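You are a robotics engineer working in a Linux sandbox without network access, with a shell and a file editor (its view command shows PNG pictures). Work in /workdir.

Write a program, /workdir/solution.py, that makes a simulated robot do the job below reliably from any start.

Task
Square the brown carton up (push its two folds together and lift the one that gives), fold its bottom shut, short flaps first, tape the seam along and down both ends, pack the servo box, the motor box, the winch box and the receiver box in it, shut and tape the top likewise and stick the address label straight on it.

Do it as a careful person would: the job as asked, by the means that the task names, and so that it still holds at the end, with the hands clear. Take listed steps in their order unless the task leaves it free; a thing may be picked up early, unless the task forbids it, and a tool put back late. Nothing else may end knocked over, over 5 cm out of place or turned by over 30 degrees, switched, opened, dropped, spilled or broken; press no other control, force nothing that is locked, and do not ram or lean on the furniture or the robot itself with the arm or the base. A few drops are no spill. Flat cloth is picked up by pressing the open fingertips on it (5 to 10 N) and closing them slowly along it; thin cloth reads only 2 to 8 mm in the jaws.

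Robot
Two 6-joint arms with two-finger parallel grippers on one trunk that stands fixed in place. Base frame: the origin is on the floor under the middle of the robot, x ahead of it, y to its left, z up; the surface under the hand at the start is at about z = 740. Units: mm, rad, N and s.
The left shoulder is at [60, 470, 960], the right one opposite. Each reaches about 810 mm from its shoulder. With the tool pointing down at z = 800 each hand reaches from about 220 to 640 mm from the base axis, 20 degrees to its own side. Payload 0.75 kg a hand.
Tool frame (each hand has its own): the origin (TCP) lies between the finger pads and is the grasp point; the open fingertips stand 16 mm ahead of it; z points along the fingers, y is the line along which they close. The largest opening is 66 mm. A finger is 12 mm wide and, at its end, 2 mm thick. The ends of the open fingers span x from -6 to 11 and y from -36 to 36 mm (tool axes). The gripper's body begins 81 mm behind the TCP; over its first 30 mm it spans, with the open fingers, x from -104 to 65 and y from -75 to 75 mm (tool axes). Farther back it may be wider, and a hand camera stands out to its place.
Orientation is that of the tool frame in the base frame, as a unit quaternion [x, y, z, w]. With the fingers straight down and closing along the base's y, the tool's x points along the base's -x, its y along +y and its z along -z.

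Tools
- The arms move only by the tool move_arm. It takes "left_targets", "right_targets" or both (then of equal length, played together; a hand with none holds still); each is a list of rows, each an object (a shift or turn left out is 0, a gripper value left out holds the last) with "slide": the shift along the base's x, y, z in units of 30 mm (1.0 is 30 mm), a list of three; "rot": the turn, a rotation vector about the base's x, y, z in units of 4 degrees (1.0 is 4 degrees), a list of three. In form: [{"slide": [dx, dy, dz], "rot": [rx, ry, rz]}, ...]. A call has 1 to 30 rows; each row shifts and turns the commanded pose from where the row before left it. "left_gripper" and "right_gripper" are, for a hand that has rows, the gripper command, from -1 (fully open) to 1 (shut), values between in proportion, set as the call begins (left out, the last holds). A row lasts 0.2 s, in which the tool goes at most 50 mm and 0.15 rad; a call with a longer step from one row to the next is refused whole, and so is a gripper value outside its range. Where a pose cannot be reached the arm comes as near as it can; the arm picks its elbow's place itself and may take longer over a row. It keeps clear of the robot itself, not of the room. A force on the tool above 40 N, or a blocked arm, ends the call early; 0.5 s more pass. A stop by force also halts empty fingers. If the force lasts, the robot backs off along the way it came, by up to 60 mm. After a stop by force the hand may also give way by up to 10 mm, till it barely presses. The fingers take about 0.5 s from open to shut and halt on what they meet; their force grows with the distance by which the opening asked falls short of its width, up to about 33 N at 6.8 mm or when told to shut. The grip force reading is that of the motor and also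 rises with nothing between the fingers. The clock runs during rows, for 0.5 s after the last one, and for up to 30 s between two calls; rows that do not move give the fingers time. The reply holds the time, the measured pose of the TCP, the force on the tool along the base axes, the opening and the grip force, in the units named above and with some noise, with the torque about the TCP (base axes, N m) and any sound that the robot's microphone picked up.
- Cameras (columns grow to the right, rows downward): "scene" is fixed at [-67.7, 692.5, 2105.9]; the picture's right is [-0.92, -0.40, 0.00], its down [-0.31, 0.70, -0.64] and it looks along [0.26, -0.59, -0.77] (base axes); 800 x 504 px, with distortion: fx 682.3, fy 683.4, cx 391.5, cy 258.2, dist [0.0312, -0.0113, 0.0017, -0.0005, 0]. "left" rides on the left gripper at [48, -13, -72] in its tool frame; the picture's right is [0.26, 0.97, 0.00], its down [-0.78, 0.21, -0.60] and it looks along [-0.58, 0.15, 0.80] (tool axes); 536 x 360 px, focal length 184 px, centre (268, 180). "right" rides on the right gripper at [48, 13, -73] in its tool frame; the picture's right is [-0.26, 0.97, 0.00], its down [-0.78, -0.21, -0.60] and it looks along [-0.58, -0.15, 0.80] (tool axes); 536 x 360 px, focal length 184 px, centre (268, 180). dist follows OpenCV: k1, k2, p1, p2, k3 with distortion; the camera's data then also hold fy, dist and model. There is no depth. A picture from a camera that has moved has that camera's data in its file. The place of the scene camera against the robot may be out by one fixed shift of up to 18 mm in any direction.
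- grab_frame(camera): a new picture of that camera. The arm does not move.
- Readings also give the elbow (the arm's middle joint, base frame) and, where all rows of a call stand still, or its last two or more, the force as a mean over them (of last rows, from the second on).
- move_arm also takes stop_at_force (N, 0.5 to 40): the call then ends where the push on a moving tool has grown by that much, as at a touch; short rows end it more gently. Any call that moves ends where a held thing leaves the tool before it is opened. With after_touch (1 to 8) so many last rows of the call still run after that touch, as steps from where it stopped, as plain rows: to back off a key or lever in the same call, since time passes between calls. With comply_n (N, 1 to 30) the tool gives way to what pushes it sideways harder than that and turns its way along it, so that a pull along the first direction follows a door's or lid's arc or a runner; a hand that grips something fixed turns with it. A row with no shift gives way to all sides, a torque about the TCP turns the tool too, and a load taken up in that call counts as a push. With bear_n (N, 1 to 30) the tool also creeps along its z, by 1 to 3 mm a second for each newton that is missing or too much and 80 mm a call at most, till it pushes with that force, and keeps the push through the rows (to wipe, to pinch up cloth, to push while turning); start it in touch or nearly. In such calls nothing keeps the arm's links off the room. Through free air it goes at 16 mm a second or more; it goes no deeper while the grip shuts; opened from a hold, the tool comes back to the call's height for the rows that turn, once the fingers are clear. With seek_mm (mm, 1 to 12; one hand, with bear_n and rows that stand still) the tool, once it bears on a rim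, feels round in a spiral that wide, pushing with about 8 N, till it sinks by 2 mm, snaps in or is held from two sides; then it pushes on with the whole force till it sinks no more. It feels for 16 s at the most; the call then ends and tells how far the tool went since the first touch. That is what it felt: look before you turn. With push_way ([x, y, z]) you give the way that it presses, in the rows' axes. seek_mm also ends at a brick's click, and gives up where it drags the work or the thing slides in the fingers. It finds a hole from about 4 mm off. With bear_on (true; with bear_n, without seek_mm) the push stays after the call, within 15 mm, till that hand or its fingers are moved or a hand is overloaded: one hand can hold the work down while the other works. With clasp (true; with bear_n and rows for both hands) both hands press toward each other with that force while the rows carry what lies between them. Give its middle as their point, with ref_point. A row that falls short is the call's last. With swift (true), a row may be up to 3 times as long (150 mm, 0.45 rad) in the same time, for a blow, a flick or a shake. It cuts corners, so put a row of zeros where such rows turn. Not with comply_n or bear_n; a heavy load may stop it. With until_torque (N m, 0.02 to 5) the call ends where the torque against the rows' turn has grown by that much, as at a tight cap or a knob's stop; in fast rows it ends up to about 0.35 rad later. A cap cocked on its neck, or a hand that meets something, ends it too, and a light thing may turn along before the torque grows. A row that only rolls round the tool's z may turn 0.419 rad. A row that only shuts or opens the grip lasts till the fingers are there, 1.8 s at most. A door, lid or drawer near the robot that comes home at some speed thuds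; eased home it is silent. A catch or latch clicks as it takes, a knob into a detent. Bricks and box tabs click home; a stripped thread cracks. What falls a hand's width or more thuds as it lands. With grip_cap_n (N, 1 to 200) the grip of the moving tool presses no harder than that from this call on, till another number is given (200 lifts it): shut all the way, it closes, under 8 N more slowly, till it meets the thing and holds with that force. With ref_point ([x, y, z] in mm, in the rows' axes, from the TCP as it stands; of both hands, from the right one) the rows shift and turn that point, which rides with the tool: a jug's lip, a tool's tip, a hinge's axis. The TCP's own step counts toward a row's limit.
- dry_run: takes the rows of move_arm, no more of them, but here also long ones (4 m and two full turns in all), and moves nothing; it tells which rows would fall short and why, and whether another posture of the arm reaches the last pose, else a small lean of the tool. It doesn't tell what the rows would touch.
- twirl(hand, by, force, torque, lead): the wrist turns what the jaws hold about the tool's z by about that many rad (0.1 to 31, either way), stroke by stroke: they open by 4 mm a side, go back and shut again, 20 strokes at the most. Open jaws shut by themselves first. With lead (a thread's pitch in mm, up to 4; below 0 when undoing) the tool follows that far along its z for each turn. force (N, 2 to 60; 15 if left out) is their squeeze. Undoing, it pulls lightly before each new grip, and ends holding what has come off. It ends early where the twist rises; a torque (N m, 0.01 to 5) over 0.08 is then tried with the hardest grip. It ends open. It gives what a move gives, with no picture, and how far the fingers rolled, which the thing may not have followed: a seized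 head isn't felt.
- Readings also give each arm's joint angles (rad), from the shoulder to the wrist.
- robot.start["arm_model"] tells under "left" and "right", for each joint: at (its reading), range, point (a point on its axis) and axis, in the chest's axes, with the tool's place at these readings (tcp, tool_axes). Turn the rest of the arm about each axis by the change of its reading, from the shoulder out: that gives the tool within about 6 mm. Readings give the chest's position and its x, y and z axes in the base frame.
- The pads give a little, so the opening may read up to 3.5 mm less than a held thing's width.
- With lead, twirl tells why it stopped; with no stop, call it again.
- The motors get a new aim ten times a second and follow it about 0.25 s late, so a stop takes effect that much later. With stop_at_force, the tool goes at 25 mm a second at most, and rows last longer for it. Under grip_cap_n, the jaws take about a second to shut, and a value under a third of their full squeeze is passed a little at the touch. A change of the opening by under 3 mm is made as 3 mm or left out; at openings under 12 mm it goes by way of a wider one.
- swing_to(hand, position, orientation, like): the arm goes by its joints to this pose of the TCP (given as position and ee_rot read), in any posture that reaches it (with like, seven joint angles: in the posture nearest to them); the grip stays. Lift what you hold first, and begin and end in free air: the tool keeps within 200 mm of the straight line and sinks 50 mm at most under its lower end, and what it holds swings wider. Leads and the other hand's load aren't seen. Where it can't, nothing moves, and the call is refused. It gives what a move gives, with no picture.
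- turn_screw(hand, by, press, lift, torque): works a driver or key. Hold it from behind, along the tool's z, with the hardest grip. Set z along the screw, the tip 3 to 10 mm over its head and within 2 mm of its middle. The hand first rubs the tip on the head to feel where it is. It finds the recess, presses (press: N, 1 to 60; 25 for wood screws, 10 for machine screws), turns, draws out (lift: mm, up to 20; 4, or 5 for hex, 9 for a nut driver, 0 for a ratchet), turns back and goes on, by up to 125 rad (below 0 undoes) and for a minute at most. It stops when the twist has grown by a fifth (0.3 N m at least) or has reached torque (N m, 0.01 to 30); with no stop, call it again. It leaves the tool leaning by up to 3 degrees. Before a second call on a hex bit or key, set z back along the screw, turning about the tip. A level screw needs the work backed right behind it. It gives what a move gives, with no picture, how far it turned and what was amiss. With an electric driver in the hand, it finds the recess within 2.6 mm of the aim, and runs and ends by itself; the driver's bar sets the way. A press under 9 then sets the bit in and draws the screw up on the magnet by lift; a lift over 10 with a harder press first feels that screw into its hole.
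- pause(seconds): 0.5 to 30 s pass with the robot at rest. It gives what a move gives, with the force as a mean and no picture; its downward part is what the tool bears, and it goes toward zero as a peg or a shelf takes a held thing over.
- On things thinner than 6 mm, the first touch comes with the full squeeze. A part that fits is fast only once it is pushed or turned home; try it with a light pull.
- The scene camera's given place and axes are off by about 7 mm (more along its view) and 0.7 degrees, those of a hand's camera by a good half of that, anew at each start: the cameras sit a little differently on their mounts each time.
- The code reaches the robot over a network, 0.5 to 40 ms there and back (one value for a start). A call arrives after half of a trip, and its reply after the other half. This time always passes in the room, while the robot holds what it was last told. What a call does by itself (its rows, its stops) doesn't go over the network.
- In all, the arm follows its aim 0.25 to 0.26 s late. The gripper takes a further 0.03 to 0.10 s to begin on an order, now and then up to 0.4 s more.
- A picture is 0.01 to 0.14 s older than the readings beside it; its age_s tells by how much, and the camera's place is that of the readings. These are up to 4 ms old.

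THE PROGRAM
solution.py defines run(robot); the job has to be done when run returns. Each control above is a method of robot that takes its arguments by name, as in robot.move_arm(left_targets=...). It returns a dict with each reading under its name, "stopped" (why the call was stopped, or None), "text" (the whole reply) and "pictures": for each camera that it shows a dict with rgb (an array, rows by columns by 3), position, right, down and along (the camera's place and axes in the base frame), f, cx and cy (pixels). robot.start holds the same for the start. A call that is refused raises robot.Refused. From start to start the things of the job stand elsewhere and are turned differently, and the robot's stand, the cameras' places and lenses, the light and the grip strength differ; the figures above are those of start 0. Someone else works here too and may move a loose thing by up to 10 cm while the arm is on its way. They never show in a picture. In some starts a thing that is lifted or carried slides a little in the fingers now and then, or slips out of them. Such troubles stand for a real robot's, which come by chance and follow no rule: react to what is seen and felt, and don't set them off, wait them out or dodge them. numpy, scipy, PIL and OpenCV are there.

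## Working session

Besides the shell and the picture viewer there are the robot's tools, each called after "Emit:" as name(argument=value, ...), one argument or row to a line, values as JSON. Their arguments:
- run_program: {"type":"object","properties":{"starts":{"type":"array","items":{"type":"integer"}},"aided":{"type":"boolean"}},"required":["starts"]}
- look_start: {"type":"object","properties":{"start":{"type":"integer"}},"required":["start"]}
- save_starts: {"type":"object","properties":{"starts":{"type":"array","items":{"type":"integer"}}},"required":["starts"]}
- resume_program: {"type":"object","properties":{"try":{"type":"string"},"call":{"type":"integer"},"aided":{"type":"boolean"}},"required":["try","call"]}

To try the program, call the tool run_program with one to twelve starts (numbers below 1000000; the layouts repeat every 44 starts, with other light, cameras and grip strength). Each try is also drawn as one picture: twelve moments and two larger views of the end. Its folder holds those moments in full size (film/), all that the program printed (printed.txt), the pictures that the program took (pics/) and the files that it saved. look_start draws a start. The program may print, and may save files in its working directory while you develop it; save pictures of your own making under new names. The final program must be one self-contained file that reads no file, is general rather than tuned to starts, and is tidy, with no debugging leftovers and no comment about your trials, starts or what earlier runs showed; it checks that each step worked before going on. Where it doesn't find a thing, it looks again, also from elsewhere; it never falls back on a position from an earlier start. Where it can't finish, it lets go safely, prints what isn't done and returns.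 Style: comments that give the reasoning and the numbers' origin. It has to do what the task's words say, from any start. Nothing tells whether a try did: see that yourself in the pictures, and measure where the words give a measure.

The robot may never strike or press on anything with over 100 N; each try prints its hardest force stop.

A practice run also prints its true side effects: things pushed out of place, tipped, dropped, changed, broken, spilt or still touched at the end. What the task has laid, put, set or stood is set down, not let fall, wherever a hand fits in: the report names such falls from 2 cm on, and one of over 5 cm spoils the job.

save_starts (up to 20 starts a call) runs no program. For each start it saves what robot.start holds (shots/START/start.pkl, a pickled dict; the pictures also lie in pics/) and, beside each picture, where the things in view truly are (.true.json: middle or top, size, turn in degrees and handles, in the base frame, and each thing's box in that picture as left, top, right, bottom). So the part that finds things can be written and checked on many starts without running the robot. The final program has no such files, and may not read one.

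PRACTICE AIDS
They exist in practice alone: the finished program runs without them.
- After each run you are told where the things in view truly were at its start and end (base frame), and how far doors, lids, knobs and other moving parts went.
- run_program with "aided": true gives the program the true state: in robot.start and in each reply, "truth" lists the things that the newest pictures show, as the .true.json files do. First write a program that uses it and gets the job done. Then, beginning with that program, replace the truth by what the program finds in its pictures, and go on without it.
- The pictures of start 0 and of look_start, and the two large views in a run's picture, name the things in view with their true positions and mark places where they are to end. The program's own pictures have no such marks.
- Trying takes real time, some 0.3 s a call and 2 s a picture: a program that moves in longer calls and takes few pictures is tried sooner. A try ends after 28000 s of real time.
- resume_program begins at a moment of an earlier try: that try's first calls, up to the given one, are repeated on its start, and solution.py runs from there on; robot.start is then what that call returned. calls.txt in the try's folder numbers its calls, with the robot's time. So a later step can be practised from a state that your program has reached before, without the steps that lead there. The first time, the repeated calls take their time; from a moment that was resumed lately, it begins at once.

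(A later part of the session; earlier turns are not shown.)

```bash
cd /workdir && cat src/p5_eye.py
```

```text
# ---------------------------------------------------------------- seeing

# Colours as red, green and blue, where the grey table has 1 in each.
PAINTS = {'table': (1, 1, 1), 'card': (1.22, 0.98, 0.69), 'wood': (1.4, 1.18, 0.88), 'dark': (0.3, 0.3, 0.3),
          'white': (1.6, 1.6, 1.6), 'orange': (1.05, 0.66, 0.26), 'red': (1.2, 0.42, 0.38), 'blue': (0.5, 0.72, 1.1),
          'green': (0.5, 0.85, 0.52), 'yellow': (1.45, 1.22, 0.3)}
PAINT = {name: k for k, name in enumerate(PAINTS)}
# Brightness and two colour differences. Shadows on grey change the first alone.
CHANNELS = np.array([[1 / 3, 1 / 3, 1 / 3], [1, -1, 0], [0, 1, -1]])
LOOKS = np.array(list(PAINTS.values())) @ CHANNELS.T


def tint(looks):
    """The colour differences for a brightness of 1; in the dark, where they are mostly grain, they are damped."""
    return looks[..., 1:] / (looks[..., :1] + 0.05)


def slope(profile):
    return (profile[:, 3:-1] - profile[:, 1:-3] + (profile[:, 4:] - profile[:, :-4]) / 2) / 1.5


def part_of(change, expected):
    return (change @ expected[..., None])[..., 0] / ((expected ** 2).sum(1, keepdims=True) + 0.01)


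class Unknown:
    """Numbers that the pictures are to tell; each begins at 0 and may be off by about its spread."""

    def __init__(self, spread):
        self.spread = np.array(spread, float)
        self.x = np.zeros(len(self.spread))

    def varied(self, function):
        """What the function gives with each free number raised by a little, in turn."""
        found = []
        for k in np.flatnonzero(self.spread):
            self.x[k] += LITTLE
            found.append(function())
            self.x[k] -= LITTLE
        return found


LITTLE = 0.01


class Solid:
    """A convex body of one colour."""

    def __init__(self, corners, paint):
        self.corners, self.paint = np.array(corners, float), PAINT[paint]
        planes = ConvexHull(self.corners).equations
        self.planes = planes[np.unique(planes.round(3) + 0.0, axis=0, return_index=True)[1]]
        on = np.abs(self.corners @ self.planes[:, :3].T + self.planes[:, 3]) < 0.02
        self.edges = np.array([self.corners[[i, j]] for i in range(len(on)) for j in range(i) if (on[i] & on[j]).sum() > 1])


def cuboid(low, high, paint):
    return Solid(list(product(*zip(low, high))), paint)


class Thing(Unknown):
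    """Solids that move as one, about a first guess of their pose."""

    def __init__(self, solids, guess, spread=(0,) * 6):
        super().__init__(spread)
        self.solids, self.guess = solids, guess

    @property
    def pose(self):
        return Pose(self.guess.p + self.x[:3], turn(self.x[3:6] * RAD) @ self.guess.R)

    def poses(self):
        return [self.pose] * len(self.solids)

    def moved(self, motion):
        thing = copy(self)
        thing.guess, thing.x = motion @ self.pose, np.r_[[0.0] * 6, self.x[6:]]
        return thing


def stacked(things):
    """Axes and places of all the things' solids."""
    poses = [pose for thing in things for pose in thing.poses()]
    return np.array([pose.R for pose in poses]), np.array([pose.p for pose in poses])


class View:
    """A picture without distortion or colour cast. `camera` gives its pose from the `unknowns`."""

    def __init__(self, picture, grey, camera, unknowns=()):
        rgb = np.asarray(picture['rgb'], np.float32)
        self.f, self.centre = picture['f'], vec(picture['cx'], picture['cy'])
        if picture.get('dist') is not None:
            ideal, real = ([[self.f, 0, self.centre[0]], [0, fy, self.centre[1]], [0, 0, 1]] for fy in (self.f, picture['fy']))
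            rgb = cv2.undistort(rgb, np.array(real), np.array(picture['dist'], float), None, np.array(ideal))
        self.image = (rgb / grey @ CHANNELS.T).astype(np.float32)
        self.camera, self.unknowns = camera, list(unknowns)
        self.clear = np.zeros(rgb.shape[:2], np.float32)      # 0 where the robot is in the way
        self.clear[3:-3, 3:-3] = 1

    def frozen(self):
        """The same view with the camera taken as known."""
        view, camera = copy(self), self.camera()
        view.camera, view.unknowns = lambda: camera, []
        return view

    def pixels(self, points, camera=None):
        local = (camera or self.camera()).local(points)
        return self.f * local[..., :2] / np.maximum(local[..., 2:], 1) + self.centre

    def blank(self, image, points, camera, grow=0):
        """Sets all within the outline round these points to 0."""
        outline = cv2.convexHull(np.clip(self.pixels(points, camera), -5000, 5000).round().astype(np.int32))
        cv2.fillConvexPoly(image, outline, 0)
        cv2.polylines(image, [outline], True, 0, 2 * grow + 1)

    def hide_balls(self, balls):
        camera = self.camera()
        ring = np.array([rz(a)[0] for a in np.arange(8) * np.pi / 4]) * 1.1
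        for *middle, radius in balls[camera.local(balls[:, :3])[:, 2] > balls[:, 3]]:
            self.blank(self.clear, middle + ring @ frame(middle - camera.p, x=camera.R[:, 0]).T * (radius + 3), camera)

    def likeness(self, paint):
        """How much each pixel has this colour, from 0 to 1. Glare makes colours paler."""
        image = cv2.blur(self.image, (3, 3))
        seen, own = tint(image), (LOOKS[paint, 1:] / LOOKS[paint, 0]).astype(np.float32)
        if not own.any():
            return np.clip(image[..., 0] / LOOKS[paint, 0], 0, 1) ** 2 * (np.abs(seen).sum(-1) < 0.25)
        strength = np.linalg.norm(own)
        nearest = np.clip(seen @ own / strength ** 2, 0.75, 1.25)[..., None] * own
        return np.exp(-((seen - nearest) ** 2).sum(-1) / (0.02 + 0.22 * strength) ** 2)

    def cast(self, things, pixels):
        """Depth, solid (or -1) and face normal of what shows at these pixels."""
        camera = self.camera()
        rays = np.column_stack([(pixels - self.centre) / self.f, np.ones(len(pixels))]) @ np.linalg.inv(camera.R)
        depth, which, normal = np.full(len(rays), np.inf), np.full(len(rays), -1), np.zeros((len(rays), 3))
        solids = [pair for thing in things for pair in zip(thing.solids, thing.poses())]
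        for k, (solid, pose) in enumerate(solids):
            normals = solid.planes[:, :3] @ pose.R.T
            slope = normals @ rays.T + 1e-12
            t = -(solid.planes[:, 3] + normals @ (camera.p - pose.p))[:, None] / slope
            entries = np.where(slope < 0, t, -np.inf)
            entry = entries.max(0)
            hit = (entry > 0) & (entry < depth) & (entry < np.where(slope > 0, t, np.inf).min(0))
            depth[hit], which[hit], normal[hit] = entry[hit], k, normals[entries[:, hit].argmax(0)]
        return depth, which, normal


def sampled(image, pixels):
    """The image between its pixels; 0 outside."""
    flat = np.clip(pixels.reshape(-1, 2), -9, 2000).astype(np.float32)
    flat = np.resize(flat, (len(flat) // 1000 + 1, 1000, 2))
    values = cv2.remap(image, flat, None, cv2.INTER_LINEAR).reshape(-1, *image.shape[2:])
    return values[:pixels[..., 0].size].reshape(pixels.shape[:-1] + image.shape[2:])


class Edges:
    """Points on those edges of the things that should show in a view, and how the picture changes across them."""

    def __init__(self, view, things, sought, reach):
        self.view, camera = view, view.camera()
        solids = [solid for thing in things for solid in thing.solids]
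        self.owner = np.array([k for k, thing in enumerate(things) for _ in thing.solids])
        R, p = stacked(things)
        index = np.concatenate([[k] * len(s.edges) for k, s in enumerate(solids) if things[self.owner[k]] in sought])
        ends = np.concatenate([s.edges for k, s in enumerate(solids) if things[self.owner[k]] in sought])
        # A point for every 6 pixels of an edge, but no nearer together than 4 mm.
        world = ends @ R[index].transpose(0, 2, 1) + p[index, None]
        apart_px = np.linalg.norm(np.diff(view.pixels(world), axis=1)[:, 0], axis=1)
        counts = np.minimum(apart_px / 6, np.linalg.norm(ends[:, 1] - ends[:, 0], axis=1) / 4).round().astype(int)
        edge = np.repeat(np.arange(len(ends)), counts)
        part = (np.arange(len(edge)) - np.repeat(np.cumsum(counts) - counts, counts) + 0.5) / counts[edge]
        self.solid, self.local = index[edge], ends[edge, 0] + part[:, None] * (ends[edge, 1] - ends[edge, 0])
        points = self.points(R, p)
        self.at, self.depth = view.pixels(points), camera.local(points)[:, 2]
        along = view.pixels(points + 0.01 * (world[edge, 1] - world[edge, 0])) - self.at
        # A step across is a pixel, or up to three where a thing is so near that a pixel is under 1.4 mm.
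        self.across = along[:, ::-1] * (1, -1) / (np.linalg.norm(along, axis=1, keepdims=True) + 1e-9)
        self.across *= np.clip(1.4 * view.f / np.maximum(self.depth, 20), 1, 3)[:, None]
        self.keep((self.depth > 20) & (sampled(view.clear, self.at) > 0.99))

        # What lies on either side tells whether an edge shows, and as a change of colour or of shade alone.
        here, a, b = (view.cast(things, self.at + side * self.across) for side in (0, -1.2, 1.2))
        paints = np.array([solid.paint for solid in solids] + [PAINT['table']])
        self.sides = np.stack([LOOKS[paints[a[1]]], LOOKS[paints[b[1]]]], axis=1)
        self.plain = paints[a[1]] == paints[b[1]]
        stepped = np.abs(np.minimum(a[0], 5000) - np.minimum(b[0], 5000)) > 15 + 0.05 * self.depth
        creased = (a[1] >= 0) & (b[1] >= 0) & (((a[2] * b[2]).sum(1) < 0.7) | stepped)
        self.keep((here[0] > self.depth - 2) & (~self.plain | creased & (reach < 8)))

        self.step = np.linalg.norm(self.across, axis=1)
        self.grain = view.f / self.depth / self.step      # steps to a millimetre
        self.offsets = np.arange(-reach, reach + 1.0)
        line = self.at[:, None] + np.arange(-reach - 2, reach + 3)[:, None] * self.across[:, None]
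        beside = self.across[:, None, ::-1] * (1.5, -1.5)
        profile = sum(sampled(view.image, line + k * beside) for k in (-1, 0, 1)) / 3
        light = np.clip((profile[:, 4:, 0] + profile[:, :-4, 0]) / 2, 0.35, 1.0)
        change = np.diff(self.sides, axis=1)[:, 0]
        change[np.abs(change[:, 1:]).sum(1) > 0.3, 0] = 0
        # The plain change places an edge best; that of the tint also shows where one side lies in shadow.
        coloured = np.maximum(part_of(slope(profile), change) / light,
                              0.8 * part_of(slope(tint(profile)), np.diff(tint(self.sides), axis=1)[:, 0]))
        self.strength = np.where(self.plain[:, None], np.abs(slope(profile)[..., 0]) * 2 / light, coloured)
        clear = sampled(view.clear, line)
        self.strength *= (clear[:, 4:] > 0.99) & (clear[:, :-4] > 0.99)

    def keep(self, wanted):
        for name in ('solid', 'local', 'at', 'depth', 'across', 'sides', 'plain'):
            if hasattr(self, name):
                setattr(self, name, getattr(self, name)[wanted])

    def points(self, R, p):
        return (R[self.solid] @ self.local[..., None])[..., 0] + p[self.solid]

    def place(self, R, p, camera):
        """How many steps across each point has moved since the picture was read."""
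        return ((self.view.pixels(self.points(R, p), camera) - self.at) * self.across).sum(1) / self.step ** 2

    def match(self, place, width):
        """How far each point is from the likeliest edge within about `width` steps, and how distinct that edge is."""
        before, peak, after = self.strength[:, :-2], self.strength[:, 1:-1], self.strength[:, 2:]
        miss = self.offsets[1:-1] + 0.5 * (before - after) / np.minimum(before + after - 2 * peak, -1e-6) - place[:, None]
        distinct = np.clip((peak - 0.12) / 0.35, 0, 1) * (peak >= before) * (peak > after)
        trust = distinct / (1 + (miss / width) ** 2) ** 2
        best = np.arange(len(miss)), (trust * np.sqrt(np.clip(peak, 0, 1))).argmax(1)
        return np.where(trust[best] > 0, miss[best], 0), trust[best]


class Match(namedtuple('Match', 'shown part doubt support')):
    """How many points of a thing's colour edges should show, what part of them does, by about how many mm
    (a degree counts as one) its pose may be off, and by how many points all its edges speak for it."""

    @property
    def score(self):
        return self.part * self.shown / (self.shown + 10)

    @property
    def sure(self):
        return self.part > 0.75 and self.shown > 20 and self.doubt < 4

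    @property
    def refuted(self):
        return self.shown > 25 and self.part < 0.6


def fit(views, things, sought, widths=(8, 4, 2, 1.2)):
    """Moves the sought things and the views' unknowns till the edges match, looking ever less far for them."""
    unknowns = list({id(u): u for u in [*sought, *(u for view in views for u in view.unknowns)]}.values())
    free = [(u, k) for u in unknowns for k in np.flatnonzero(u.spread)]
    columns = {id(u): [j for j, (owner, _) in enumerate(free) if owner is u] for u in unknowns}
    prior = np.array([u.spread[k] ** -2 for u, k in free])
    for width in widths:
        edges = [Edges(view, things, sought, int(2 * width + 2)) for view in views]
        for _ in range(4):
            normal, pull = np.diag(prior), -prior * [u.x[k] for u, k in free]
            R, p = stacked(things)
            moved = [pair for thing in sought for pair in thing.varied(lambda: stacked(things))]
            for edge in edges:
                view, camera = edge.view, edge.view.camera()
                place = edge.place(R, p, camera)
                miss, trust = edge.match(place, width)
                cameras = [c for u in view.unknowns for c in u.varied(view.camera)]
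                own = [j for u in [*sought, *view.unknowns] for j in columns[id(u)]]
                varied = [edge.place(*pair, camera) for pair in moved] + [edge.place(R, p, c) for c in cameras]
                J = (np.reshape(varied, (len(own), len(place))) - place) / LITTLE
                # Neighbouring points err alike, and the shapes are true to about a millimetre.
                weight = trust * np.where(edge.plain, 0.3, 1) / (0.5 + width + (1.5 * edge.grain) ** 2) / 2
                normal[np.ix_(own, own)] += J * weight @ J.T
                pull[own] += J @ (weight * miss)
            for (u, k), step in zip(free, np.linalg.solve(normal, pull)):
                u.x[k] += step
    R, p = stacked(things)
    tally = np.zeros((len(things), 3))
    for edge in edges:
        found = edge.match(edge.place(R, p, edge.view.camera()), 1.5 + edge.grain[:, None])[1] > 0.25
        # An edge of shade alone often fails to show, so its absence counts less.
        support = np.where(found, 1, np.where(edge.plain, -0.5, -1.5))
        np.add.at(tally, edge.owner[edge.solid], np.column_stack([~edge.plain, found & ~edge.plain, support]))
    variance = np.diag(np.linalg.inv(normal))
    return [Match(shown, found / max(shown, 1), np.sqrt(sum(variance[j] for j in columns[id(thing)] if free[j][1] < 6)), support)
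            for thing in sought for shown, found, support in [tally[things.index(thing)]]]


def search(views, others, thing, shifts, turns):
    """Tries the thing at all these shifts and turns about the upright. Gives it where its colour shows best,
    for each turn, the best first."""
    parts = [(solid, pose) for solid, pose in zip(thing.solids, thing.poses()) if solid.paint != PAINT['dark']]
    paints = {solid.paint for solid, _ in parts}
    rng = np.random.default_rng(0)
    inside = np.vstack([pose(rng.dirichlet([0.15] * len(solid.corners), 100 // len(parts)) @ solid.corners) for solid, pose in parts])
    middle = inside.mean(0)
    # The colour has to end where the thing does.
    rim = inside[ConvexHull(inside[:, :2]).vertices]
    outside = np.vstack([rim, (rim + np.roll(rim, 1, 0)) / 2])
    outside += 22 * (outside - middle) * (1, 1, 0) / np.linalg.norm((outside - middle)[:, :2], axis=1, keepdims=True)
    points = (np.vstack([inside, outside]) - middle).astype(np.float32)
    weights = np.r_[[1 / len(inside)] * len(inside), [-0.4 / len(outside)] * len(outside)]
    scores = np.zeros((len(turns), len(shifts)))
    for view in views:
        camera = view.camera()
        like = np.max([view.likeness(paint) for paint in paints], axis=0)
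        pro, contra = view.clear.copy(), view.clear.copy()
        for other in others:
            for solid, pose in zip(other.solids, other.poses()):
                corners = pose(solid.corners)
                if camera.local(corners)[:, 2].min() > 20:
                    if any(np.abs(LOOKS[solid.paint, 1:] - LOOKS[paint, 1:]).sum() < 0.15 for paint in paints):
                        view.blank(pro, corners, camera)
                    if np.linalg.norm(corners - camera.p, axis=1).min() < np.linalg.norm(middle - camera.p) - 40:
                        view.blank(contra, corners, camera)
        evidence = cv2.blur((like * pro - 0.5 * (1 - like) * contra).astype(np.float32), (3, 3))
        places = camera.local(middle + shifts).astype(np.float32)[:, None]
        for k, angle in enumerate(turns):
            local = places + points @ (rz(angle).T @ camera.R).astype(np.float32)
            scores[k] += sampled(evidence, view.f * local[..., :2] / np.maximum(local[..., 2:], 1) + view.centre.astype(np.float32)) @ weights
    return [thing.moved(placed(middle, rz(turns[k]), middle + shifts[scores[k].argmax()])) for k in np.argsort(-scores.max(1))]


def likeliest(views, others, candidates, widths=(8, 4, 2, 1.2), enough=0.9):
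    """Fits the candidates in turn till one matches well; gives the best match, and its thing."""
    fits = []
    for thing in candidates:
        fits.append((fit(views, others + [thing], [thing], widths)[0], thing))
        if fits[-1][0].score > enough:
            break
    return max(fits, key=lambda found: found[0].support)


def patch(x, y, step):
    """Shifts along the table, up to x and y either way."""
    return np.array([(u, v, 0) for u in np.arange(-(x // step), x // step + 1) for v in np.arange(-(y // step), y // step + 1)]) * step
```

```bash
cd /workdir && cat src/p6_things.py src/p7_know.py
```

```text
# ---------------------------------------------------------------- the things' shapes

def drum(middle, radius, low, high, paint):
    ring = [(middle[0] + radius * np.cos(a), middle[1] + radius * np.sin(a)) for a in np.arange(20) * np.pi / 10]
    return Solid([(x, y, z) for x, y in ring for z in (low, high)], paint)


def centred(size, paint):
    return cuboid(-np.array(size) / 2, np.array(size) / 2, paint)


def finger(side, width):
    """The front 46 mm of a finger, a wedge with a knife edge, as its pictures show it."""
    corners = [(x, 0, 16) for x in (-2.4, 8)] + [(x, y, -30) for x in (-18, 16.7) for y in (4.2, 21.9)]
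    return (np.array(corners) + Y * width / 2) * (1, side, 1)


# Sizes as measured on pictures. The goods, in the order of the task, lie with their long side along y.
GOODS = {'servo box': 'blue', 'motor box': 'red', 'winch box': 'green', 'receiver box': 'yellow'}
SIZES = {'servo box': (48, 66, 32), 'motor box': (44, 68, 40), 'winch box': (46, 64, 36), 'receiver box': (44, 60, 24),
         'board': (190, 200, 9), 'label': (114, 76, 0.5)}
SHAPES = {name: [centred(SIZES[name], paint)] for name, paint in {**GOODS, 'board': 'wood', 'label': 'white'}.items()}
# The feeder, in the frame of the label that lies on it.
SHAPES['feeder'] = SHAPES['label'] + [cuboid((-33, -60, -75), (85, 60, -1), 'dark')]
# The tape gun lying on its side: origin in its middle, x toward the roller, z up.
SHAPES['tape gun'] = [drum((40, 7.5), 55, -24, 24, 'orange'), drum((40, 7.5), 36, -25, 26, 'red'),
                      cuboid((-154, -29, -15), (-22, -8, 15), 'red')]
ON_TABLE = vec(1, 1, 0, 0, 0, 0.5)      # a spread for what can only slide and turn


class CartonThing(Thing):
    """The carton with its shear and its flaps' angles as further unknowns."""

    FLAPS = list(product(WALLS, ('top', 'bottom')))
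    PLATES = [cuboid((0, -length / 2, -CARD / 2), (height, length / 2, CARD / 2), 'card')
              for _, length, height in Carton(Pose()).plates().values()]

    def __init__(self, carton, spread=(0,) * 6, shear=0, flaps=None):
        super().__init__(self.PLATES, Pose(carton.middle), [*spread, shear] + [(flaps or {}).get(f, 0) for f in self.FLAPS])
        self.first = Carton(self.guess.inv() @ carton.pose, carton.shear, carton.folds)

    @property
    def carton(self):
        first = self.first
        folds = {flap: first.folds.get(flap, 0) + x * RAD for flap, x in zip(self.FLAPS, self.x[7:])}
        return Carton(self.pose @ first.pose, first.shear + self.x[6] * RAD, folds)

    def poses(self):
        return [pose for pose, _, _ in self.carton.plates().values()]


# ---------------------------------------------------------------- the cameras

def nominal_mount(hand):
    s = SIDE[hand]
    return Pose((48.3, -12.75 * s, -72.6), frame((-0.577, 0.153 * s, 0.802), x=(0.256 * s, 0.967, 0)))


def table_grey(pictures):
    """The table's colour in a camera: of all that is neither dark nor glaring, it is the bluest wide patch."""
    rgb = np.concatenate([cv2.blur(p['rgb'], (5, 5))[::4, ::4].reshape(-1, 3) for p in pictures]).astype(float) + 1
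    light = rgb.mean(1)
    rgb = rgb[(light > 0.5 * np.percentile(light, 80)) & (rgb.max(1) < 240)]
    blueness = rgb[:, 2] / rgb[:, 0]
    low, high = np.percentile(blueness, (80, 95))
    return np.median(rgb[(blueness >= low) & (blueness <= high)], axis=0)


class Eyes:
    """The three cameras, with the errors of their places, of their lenses and of the joints' readings."""

    def __init__(self, body):
        self.body = body
        self.grey = {}
        self.slack = 0      # by how many mm the scene camera may yield to the hands' cameras
        self.joints = {hand: Unknown([1.6] * 6 + [3.5, 3.5, 2, 0.25, 0.25, 0]) for hand in SIDE}      # see Arm.correct
        # Shift and turn of each camera, and per cent of its focal length.
        self.errors = {name: Unknown([3] * 3 + [0.3] * 3 + [1.5]) for name in SIDE}
        self.errors['scene'] = Unknown([12] * 3 + [0.6] * 3 + [1])

    def error(self, name):
        x = self.errors[name].x
        return nudge(x) @ Pose(R=np.diag([1 + x[6] / 100] * 2 + [1]))

    def shoot(self, name):
        """A picture, with the arms as they stood."""
        return name, self.body.robot.grab_frame(camera=name)['pictures'][name], [arm.bare() for arm in self.body.arms]

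    def view(self, name, picture, arms):
        if name == 'scene':
            given = Pose(picture['position'], np.column_stack([picture[k] for k in ('right', 'down', 'along')]))
            stray = Unknown([self.slack] * 3 + [0] * 3)
            view = View(picture, self.grey[name], lambda: given @ nudge(stray.x) @ self.error(name), [stray, self.errors[name]])
        else:
            own, errors, mount = next(arm for arm in arms if arm.hand == name), self.joints[name], nominal_mount(name)
            stray = Unknown([0.8] * 3 + [0.13] * 3)      # what play and sag leave over
            view = View(picture, self.grey[name], lambda: own.correct(errors.x).pose @ nudge(stray.x) @ mount @ self.error(name),
                        [stray, errors, self.errors[name]])
        for arm in arms:
            balls = arm.correct(self.joints[arm.hand].x).balls()
            own_hand = len(hand_balls(0)) * (arm.hand == name)
            view.hide_balls(balls[own_hand:])
            for side in (1, -1) if own_hand else ():
                root = [(x, side * (arm.width / 2 + y), z) for x, y, z in
                        ((19, 42, -42), (-26, 6, -62), (-26, 45, -62), (15, 6, -66), (19, 45, -62))]
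                view.blank(view.clear, arm.pose(np.vstack([finger(side, arm.width), root])), view.camera(), 4)
        return view

    def own_fingers(self, hand, pictures):
        """A view and a thing that tie a camera to its open fingers, which alone stay dark in all its pictures.

        They are put high up, out of the way of all else.
        """
        aloft = Pose((0, 5000 * SIDE[hand], 5000))
        fingers = Thing([Solid(finger(side, OPEN), 'dark') for side in (1, -1)], aloft)
        for solid in fingers.solids:
            solid.edges = solid.edges[solid.edges[..., 2].max(1) > 0]
        picture = dict(pictures[0], rgb=np.percentile([p['rgb'] for p in pictures], 75, axis=0))
        return View(picture, self.grey[hand], lambda: aloft @ nominal_mount(hand) @ self.error(hand), [self.errors[hand]]), fingers


# Postures that look at the table from many sides, picked so that together they tell each joint's error.
SURVEY = {'left': [(0.2, 0.8, 1.0, 1.1, 1.5, 2.3), (0.5, 0.7, 1.1, 0.6, 1.6, 0.4), (1.5, 0.6, 1.2, -0.7, 1.1, 1.6),
                   (1.3, 0.2, 2.1, -1.3, 0.7, -1.2), (0.7, 0.0, 2.2, 1.6, 0.6, 0.3), (0.3, 0.5, 1.4, 0.6, 1.2, -2.0)],
          'right': [(0.0, -0.1, 2.4, 1.1, 1.1, 0.3), (1.6, -0.3, 2.7, -1.2, 1.1, 0.3), (1.2, 0.8, 0.9, -0.7, 1.6, -0.6),
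                    (1.5, 0.9, 1.0, -1.0, 1.9, -2.0), (0.3, 0.7, 1.0, 0.3, 1.7, -2.5), (0.3, 0.6, 1.2, 0.1, 1.6, -1.5),
                    (0.5, 0.3, 1.8, -0.6, 1.7, 0.2), (-0.2, -0.5, 2.7, 0.9, 0.7, -2.0)]}
PARKED = {'left': vec(-0.5, -0.5, 2.1, 0, 1.2, 0), 'right': vec(-0.2, -0.5, 2.1, 0, 1.2, 0)}
# Before anything is found: the height of the things on the table, the leaflet behind them and the wall on the right.
UNSEEN_ROOM = [span(Pose(), (150, -900, 600), (1000, 900, 830)), span(Pose(), (-400, -1200, 400), (1200, -680, 2000)),
               span(Pose((610, 0, TABLE), ry(25 * RAD)), (0, -600, 0), (300, 200, 320))]


def survey(body, eyes):
    shots = []
    body.hands({arm: OPEN for arm in body.arms})
    for arm in body.arms:
        travel(body, arm, PARKED[arm.hand], UNSEEN_ROOM, margin=45, step=45)
    for arm in body.arms:
        shots.append(eyes.shoot('scene'))
        for q in SURVEY[arm.hand]:
            travel(body, arm, vec(*q), UNSEEN_ROOM, margin=45, step=45)
            shots.append(eyes.shoot(arm.hand))
        shots.append(eyes.shoot('scene'))
        travel(body, arm, PARKED[arm.hand], UNSEEN_ROOM, margin=45, step=45)
    return shots + [eyes.shoot('right')]


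def calibrate(eyes, shots):
    """Finds the things in the survey's pictures, and with them the errors of the joints and cameras."""
    pictures = {name: [picture for camera, picture, _ in shots if camera == name] for name in eyes.errors}
    eyes.grey = {name: table_grey(pictures[name]) for name in pictures}
    near, fingers = map(list, zip(*[eyes.own_fingers(hand, pictures[hand]) for hand in SIDE]))
    fit(near, fingers, fingers, (12, 6, 3, 1.5))
    views = [eyes.view(*shot) for shot in shots]
    # The flat carton is wide enough to be found while the cameras are still centimetres off.
    carton = CartonThing(Carton(Pose((430, -150, TABLE)), 3 * RAD), 25 * ON_TABLE, shear=1)
    things = search(views, [], carton, patch(160, 200, 20), np.arange(-24, 25, 8) * RAD)[:1]
    fit(views + near, things + fingers, things + fingers, (20, 14, 8, 4))
    views = [eyes.view(*shot) for shot in shots]
    fixed, names = [view.frozen() for view in views], ['carton']

    def add(name, place, shifts, turns):
        candidates = search(fixed, things, Thing(SHAPES[name], Pose(place), 15 * ON_TABLE), shifts, np.array(turns) * RAD)
        things.append(likeliest(fixed, things, candidates[:5], (6, 3), 0.75)[1])
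        names.append(name)
        return things[-1].pose.p

    board = add('board', (390, 130, TABLE + 4.5), patch(160, 220, 14), range(-30, 31, 10))
    for name in GOODS:
        add(name, board + Z * (4.5 + SIZES[name][2] / 2), patch(120, 120, 8), range(-75, 91, 15))
    add('feeder', vec(board[0] + 185, board[1] - 20, TABLE + 75), patch(80, 120, 10), range(-30, 31, 10))
    add('tape gun', vec(500, -550, TABLE + 29), patch(220, 200, 14), range(-50, 61, 10))
    matches = fit(views + near, things + fingers, things + fingers, (5, 3, 2, 1.2))
    if matches[0].part < 0.8:
        raise Trouble('the flat carton does not show clearly enough to set the cameras by')
    for unknown in (*eyes.joints.values(), *eyes.errors.values()):
        unknown.spread[:] = 0
    eyes.slack = 2
    return dict(zip(names, things)), dict(zip(names, matches))

# ---------------------------------------------------------------- keeping track of the things

class Moved(Trouble):
    """A thing is not where the step was planned for."""


GUN_BLOCKS = ([((-154, -30, -29), (-15, -4, 18), Pose()), ((60, -63, -29), (154, -10, 29), Pose())]
              + [((-53, -22, -29), (53, 22, 29), Pose((40, 7.5, 0), rz(k * np.pi / 4))) for k in range(4)])
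GAZE = unit((-0.33, 0, 0.94))      # from a hand's camera past its open fingers, in the tool frame


class Job:
    """The robot and what is known about the things."""

    def __init__(self, robot):
        self.body = Body(robot)
        self.left, self.right = self.body.arms
        self.eyes = Eyes(self.body)
        self.carton = None
        self.last_seen = None      # the carton as the pictures last showed it
        self.places = {}           # name: pose, of what lies about
        self.packed = {}           # name: pose in the carton's frame
        self.held = {}             # name: arm and pose in its tool frame
        self.home = {}             # name: pose at the start
        self.origin = {}           # name: pose to put it back to
        self.taped = set()         # the carton's ends

    # ---- what is where

    def pose(self, name):
        if name == 'carton':
            return Pose(self.carton.middle, self.carton.pose.R)
        if name in self.held:
            return self.held[name][0].pose @ self.held[name][1]
        return self.carton.pose @ self.packed[name] if name in self.packed else self.places[name]

    def block(self, name):
        return Block(self.pose(name), SIZES[name])

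    def set_walls(self):
        """The leaflet leans back from behind the feeder, and a wall stands beyond the gun."""
        x, y, _ = self.places['feeder'].p
        self.leaflet = span(Pose((x + 95, y, TABLE), ry(25 * RAD)), (0, -540, 0), (300, -70, 320))
        self.wall = span(Pose((0, y - 870, TABLE)), (-400, -300, -300), (1200, 0, 1200))

    def room(self, without=()):
        """Everything that lies about, but for the carton."""
        feeder = self.places['feeder']
        blocks = [span(feeder, (-36, -61, -75), (88, 61, 2)), span(feeder, (-58, -39, -2), (0, 39, 2)), self.leaflet, self.wall]
        if 'tape gun' in self.places:
            blocks += [span(self.places['tape gun'] @ part, low, high) for low, high, part in GUN_BLOCKS]
        return blocks + [self.block(name) for name in self.places if name in SIZES and name not in without]

    def everything(self):
        return self.room() + self.carton.blocks()

    def things(self, without=None):
        found = [Thing(SHAPES[name], self.pose(name)) for name in (*self.places, *self.packed, *self.held) if name != without]
        return found + [CartonThing(self.carton)] * (without != 'carton')

    # ---- looking

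    def begin(self):
        things, matches = calibrate(self.eyes, survey(self.body, self.eyes))
        for arm in self.body.arms:
            arm.goal = arm.correct(self.eyes.joints[arm.hand].x).pose
        self.carton = self.last_seen = things.pop('carton').carton
        self.places = {name: thing.pose for name, thing in things.items()}
        self.set_walls()
        for name in things:
            if matches[name].score < 0.6:
                self.find(name, self.body.arms)
        self.home = dict(self.places)

    def glance(self, name):
        """Views from the scene camera, and from those hands that have the thing before their cameras."""
        names, middle = ['scene'], self.pose(name).p
        for arm in self.body.arms:
            local = (arm.pose @ nominal_mount(arm.hand)).local(middle)
            if local[2] + (130 if name == 'carton' else 50) > 0.7 * np.linalg.norm(local[:2]):
                names.append(arm.hand)
        return [self.eyes.view(*self.eyes.shoot(camera)) for camera in names]

    def look(self, arm, point, bearings, tilts=(15, 35), distances=(300, 360)):
        """Takes an empty hand to where its camera sees a point along one of these directions; gives that view."""
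        mount, options = nominal_mount(arm.hand), []
        upright = frame(GAZE, x=X).T
        for R, distance in product(leans(bearings, tilts, (0, 90, 180, 270)), distances):
            options.append([placed(mount.p, R @ upright, point - R[:, 2] * distance)] * 2)
        plan = self.plan(arm, options, self.everything(), [], enough=30)
        if plan.room < 15:
            raise Trouble('the %s hand has no room to look from there' % arm.hand)
        travel(self.body, arm, plan.posture, self.everything(), step=45)
        self.body.hands({arm: OPEN})
        return self.eyes.view(*self.eyes.shoot(arm.hand))

    def guess(self, name, spread, carton=None, pose=None):
        """A thing as it is thought to be, free to move as far as it can."""
        if name != 'carton':
            return Thing(SHAPES[name], pose or self.pose(name), spread * (vec(1, 1, 1, 1, 1, 1) if name in self.held else ON_TABLE))
        carton = carton or self.carton
        loose = {flap: 1.5 for flap in CartonThing.FLAPS if carton.shear > 20 * RAD and flap[1] not in self.taped}
        return CartonThing(carton, spread * ON_TABLE, 1 if self.taped else 6, {**loose, **dict.fromkeys(carton.loose_flaps, 7)})

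    def accept(self, name, thing):
        if name == 'carton':
            self.carton = self.last_seen = thing.carton
        elif name in self.held:
            arm = self.held[name][0]
            self.held[name] = arm, arm.pose.inv() @ thing.pose
        elif name in self.packed:
            self.packed[name] = self.carton.pose.inv() @ thing.pose
        else:
            self.places[name] = thing.pose

    def track(self, name, views, spread=8, thorough=False):
        """Fits a thing near where it is thought to be, and takes that in unless the views speak against it."""
        others = self.things(name)
        match, thing = likeliest(views, others, [self.guess(name, spread)])

        def consider(cartons):
            nonlocal match, thing
            rival = likeliest(views, others, [self.guess(name, spread, c) for c in cartons], (5, 2, 1.2), 1)
            if rival[0].support > match.support + 15:
                match, thing = rival

        # Edges draw the fit only from near by, so the carton's other shapes are tried one by one.
        if name == 'carton' and match.part < 0.88 and not self.taped:
            consider([thing.carton.sheared(shear) for shear in thing.carton.shear + vec(-20, -10, -5, 5, 10) * RAD if shear > 0])
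        for flap in thing.carton.upper_flaps[::-1] if name == 'carton' and thorough and self.carton.up else ():
            if flap in thing.carton.loose_flaps:
                consider([thing.carton.folded({flap: a * RAD}) for a in (-10, 25, 55, 90) if abs(a - thing.carton.fold(flap)) > 18])
        if match.part > 0.6:
            self.accept(name, thing)
        return match

    def states(self, name):
        """The ways in which a thing may have come to rest."""
        if name == 'carton':
            cartons = [self.carton] + [self.last_seen] * (self.last_seen is not self.carton)
            if not self.taped:
                cartons += [c.sheared(shear * RAD) for c in cartons for shear in ((65, 78, 90) if c.up else (3, 14, 28, 42, 56, 70))]
            return [self.guess(name, 15, carton=c) for c in cartons]
        pose = self.pose(name)
        if name not in GOODS:
            return [self.guess(name, 15)]
        levels = [TABLE, TABLE + SIZES['board'][2]]
        return [self.guess(name, 15)] + [self.guess(name, 15, pose=Pose((*pose.p[:2], z + np.abs(R[2]) @ SIZES[name] / 2), R))
                                         for R in (np.eye(3), ry(np.pi / 2), rx(np.pi / 2)) for z in levels]

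    def hunt(self, name, views, far):
        """Searches the views for a thing in each of its states, up to `far` from where it was."""
        others, views = self.things(name), [view.frozen() for view in views]
        step, turns = (12, range(-40, 41, 10)) if name not in GOODS else (9, range(-75, 91, 15))
        candidates = (thing for state in self.states(name)
                      for thing in search(views, others, state, patch(far, far, step), np.array(turns) * RAD)[:3])
        match, thing = likeliest(views, others, candidates, enough=0.85 if name == 'carton' else 0.7)
        if match.part > 0.6 and match.shown > 20:
            self.accept(name, thing)
        return match

    def find(self, name, free, spread=8):
        """Makes sure of where a thing is; if need be the `free` arms go and look from other sides."""
        views = self.glance(name)
        sides = [(arm, -arm.side * bearing) for bearing in (60, 0, 120) for arm in free]
        while True:
            match = self.track(name, views, spread, True)
            if match.part < 0.75 and match.shown > 15 and self.hunt(name, views, 130).support > match.support:
                match = self.track(name, views, spread, True)
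            if match.sure or not sides:
                break
            arm, bearing = sides.pop(0)
            try:
                views.append(self.look(arm, self.pose(name).p, (bearing - 30, bearing, bearing + 30)))
            except Trouble:
                pass
        if match.score < 0.5:
            raise Trouble('the %s is not to be seen' % name)
        self.review(views, name)

    def review(self, views, seen):
        """Others work here too: searches for whatever else ought to show in these views and does not."""
        names, things = list(self.places), self.things()
        for name, match in zip(names, fit([view.frozen() for view in views], things, things[:len(names)], [2])):
            if name != seen and match.shown > 40 and match.part < 0.25:
                self.hunt(name, views, 130)

    def confirm(self, name, *plans):
        """Looks once more from the beginning of the plans, and gives their paths, shifted with the thing."""
        before, match = self.pose(name), self.track(name, self.glance(name), 5)
        if match.refuted:
            self.find(name, [plan.arm for plan in plans])
            raise Moved
        if max(np.divide(before.gap(self.pose(name)), (8, 6 * RAD))) > 1:
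            raise Moved
        return [[self.pose(name) @ before.inv() @ pose for pose in plan.path] for plan in plans]

    # ---- moving among them

    def plan(self, arm, options, keep=None, work=None, **more):
        """The best of these paths; see `choose`. The carton is the work unless told otherwise."""
        return choose(self.body, arm, options, self.room() if keep is None else keep,
                      self.carton.blocks() if work is None else work, **more)

    def enter(self, plan):
        """Takes the arm to the beginning of a planned path."""
        if plan.room < -3:
            raise Trouble('the %s hand has no room for its next step' % plan.arm.hand)
        travel(self.body, plan.arm, plan.posture, self.everything(), margin=15, within=2)
        return plan

    def reach(self, arm, *options, **more):
        return self.enter(self.plan(arm, *options, **more))

    def bear(self, arm, force):
        """Leaves the hand pressing down."""
        self.body.play({arm: [arm.goal] * 12}, press=[arm], bear_n=force, push_way=[0, 0, -1], bear_on=True)

    def touch(self, arm):
        """Lets the fingertips down till they rest, and gives the hand's pose there."""
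        self.body.push(arm, [arm.goal] * 8, bear_n=4, push_way=[0, 0, -1])
        arm.goal = arm.pose
        return arm.pose

    def take(self, name, arm, balls, pose):
        """Notes that a thing is in the jaws, at a pose in the tool frame; `balls` lie round it in its own frame."""
        del self.places[name]
        self.held[name], arm.load = (arm, pose), np.column_stack([pose(balls[:, :3]), balls[:, 3]])

    def leave(self, name, pose=None):
        self.places[name] = pose or self.pose(name)
        self.held.pop(name)[0].load = None


def patient(step):
    """Begins a step anew when its thing turns out to have moved while the arm was on its way."""
    def again(*args):
        for _ in range(4):
            try:
                return step(*args)
            except Moved:
                pass
        raise Trouble('the work does not stay where it is seen')
    return again
```

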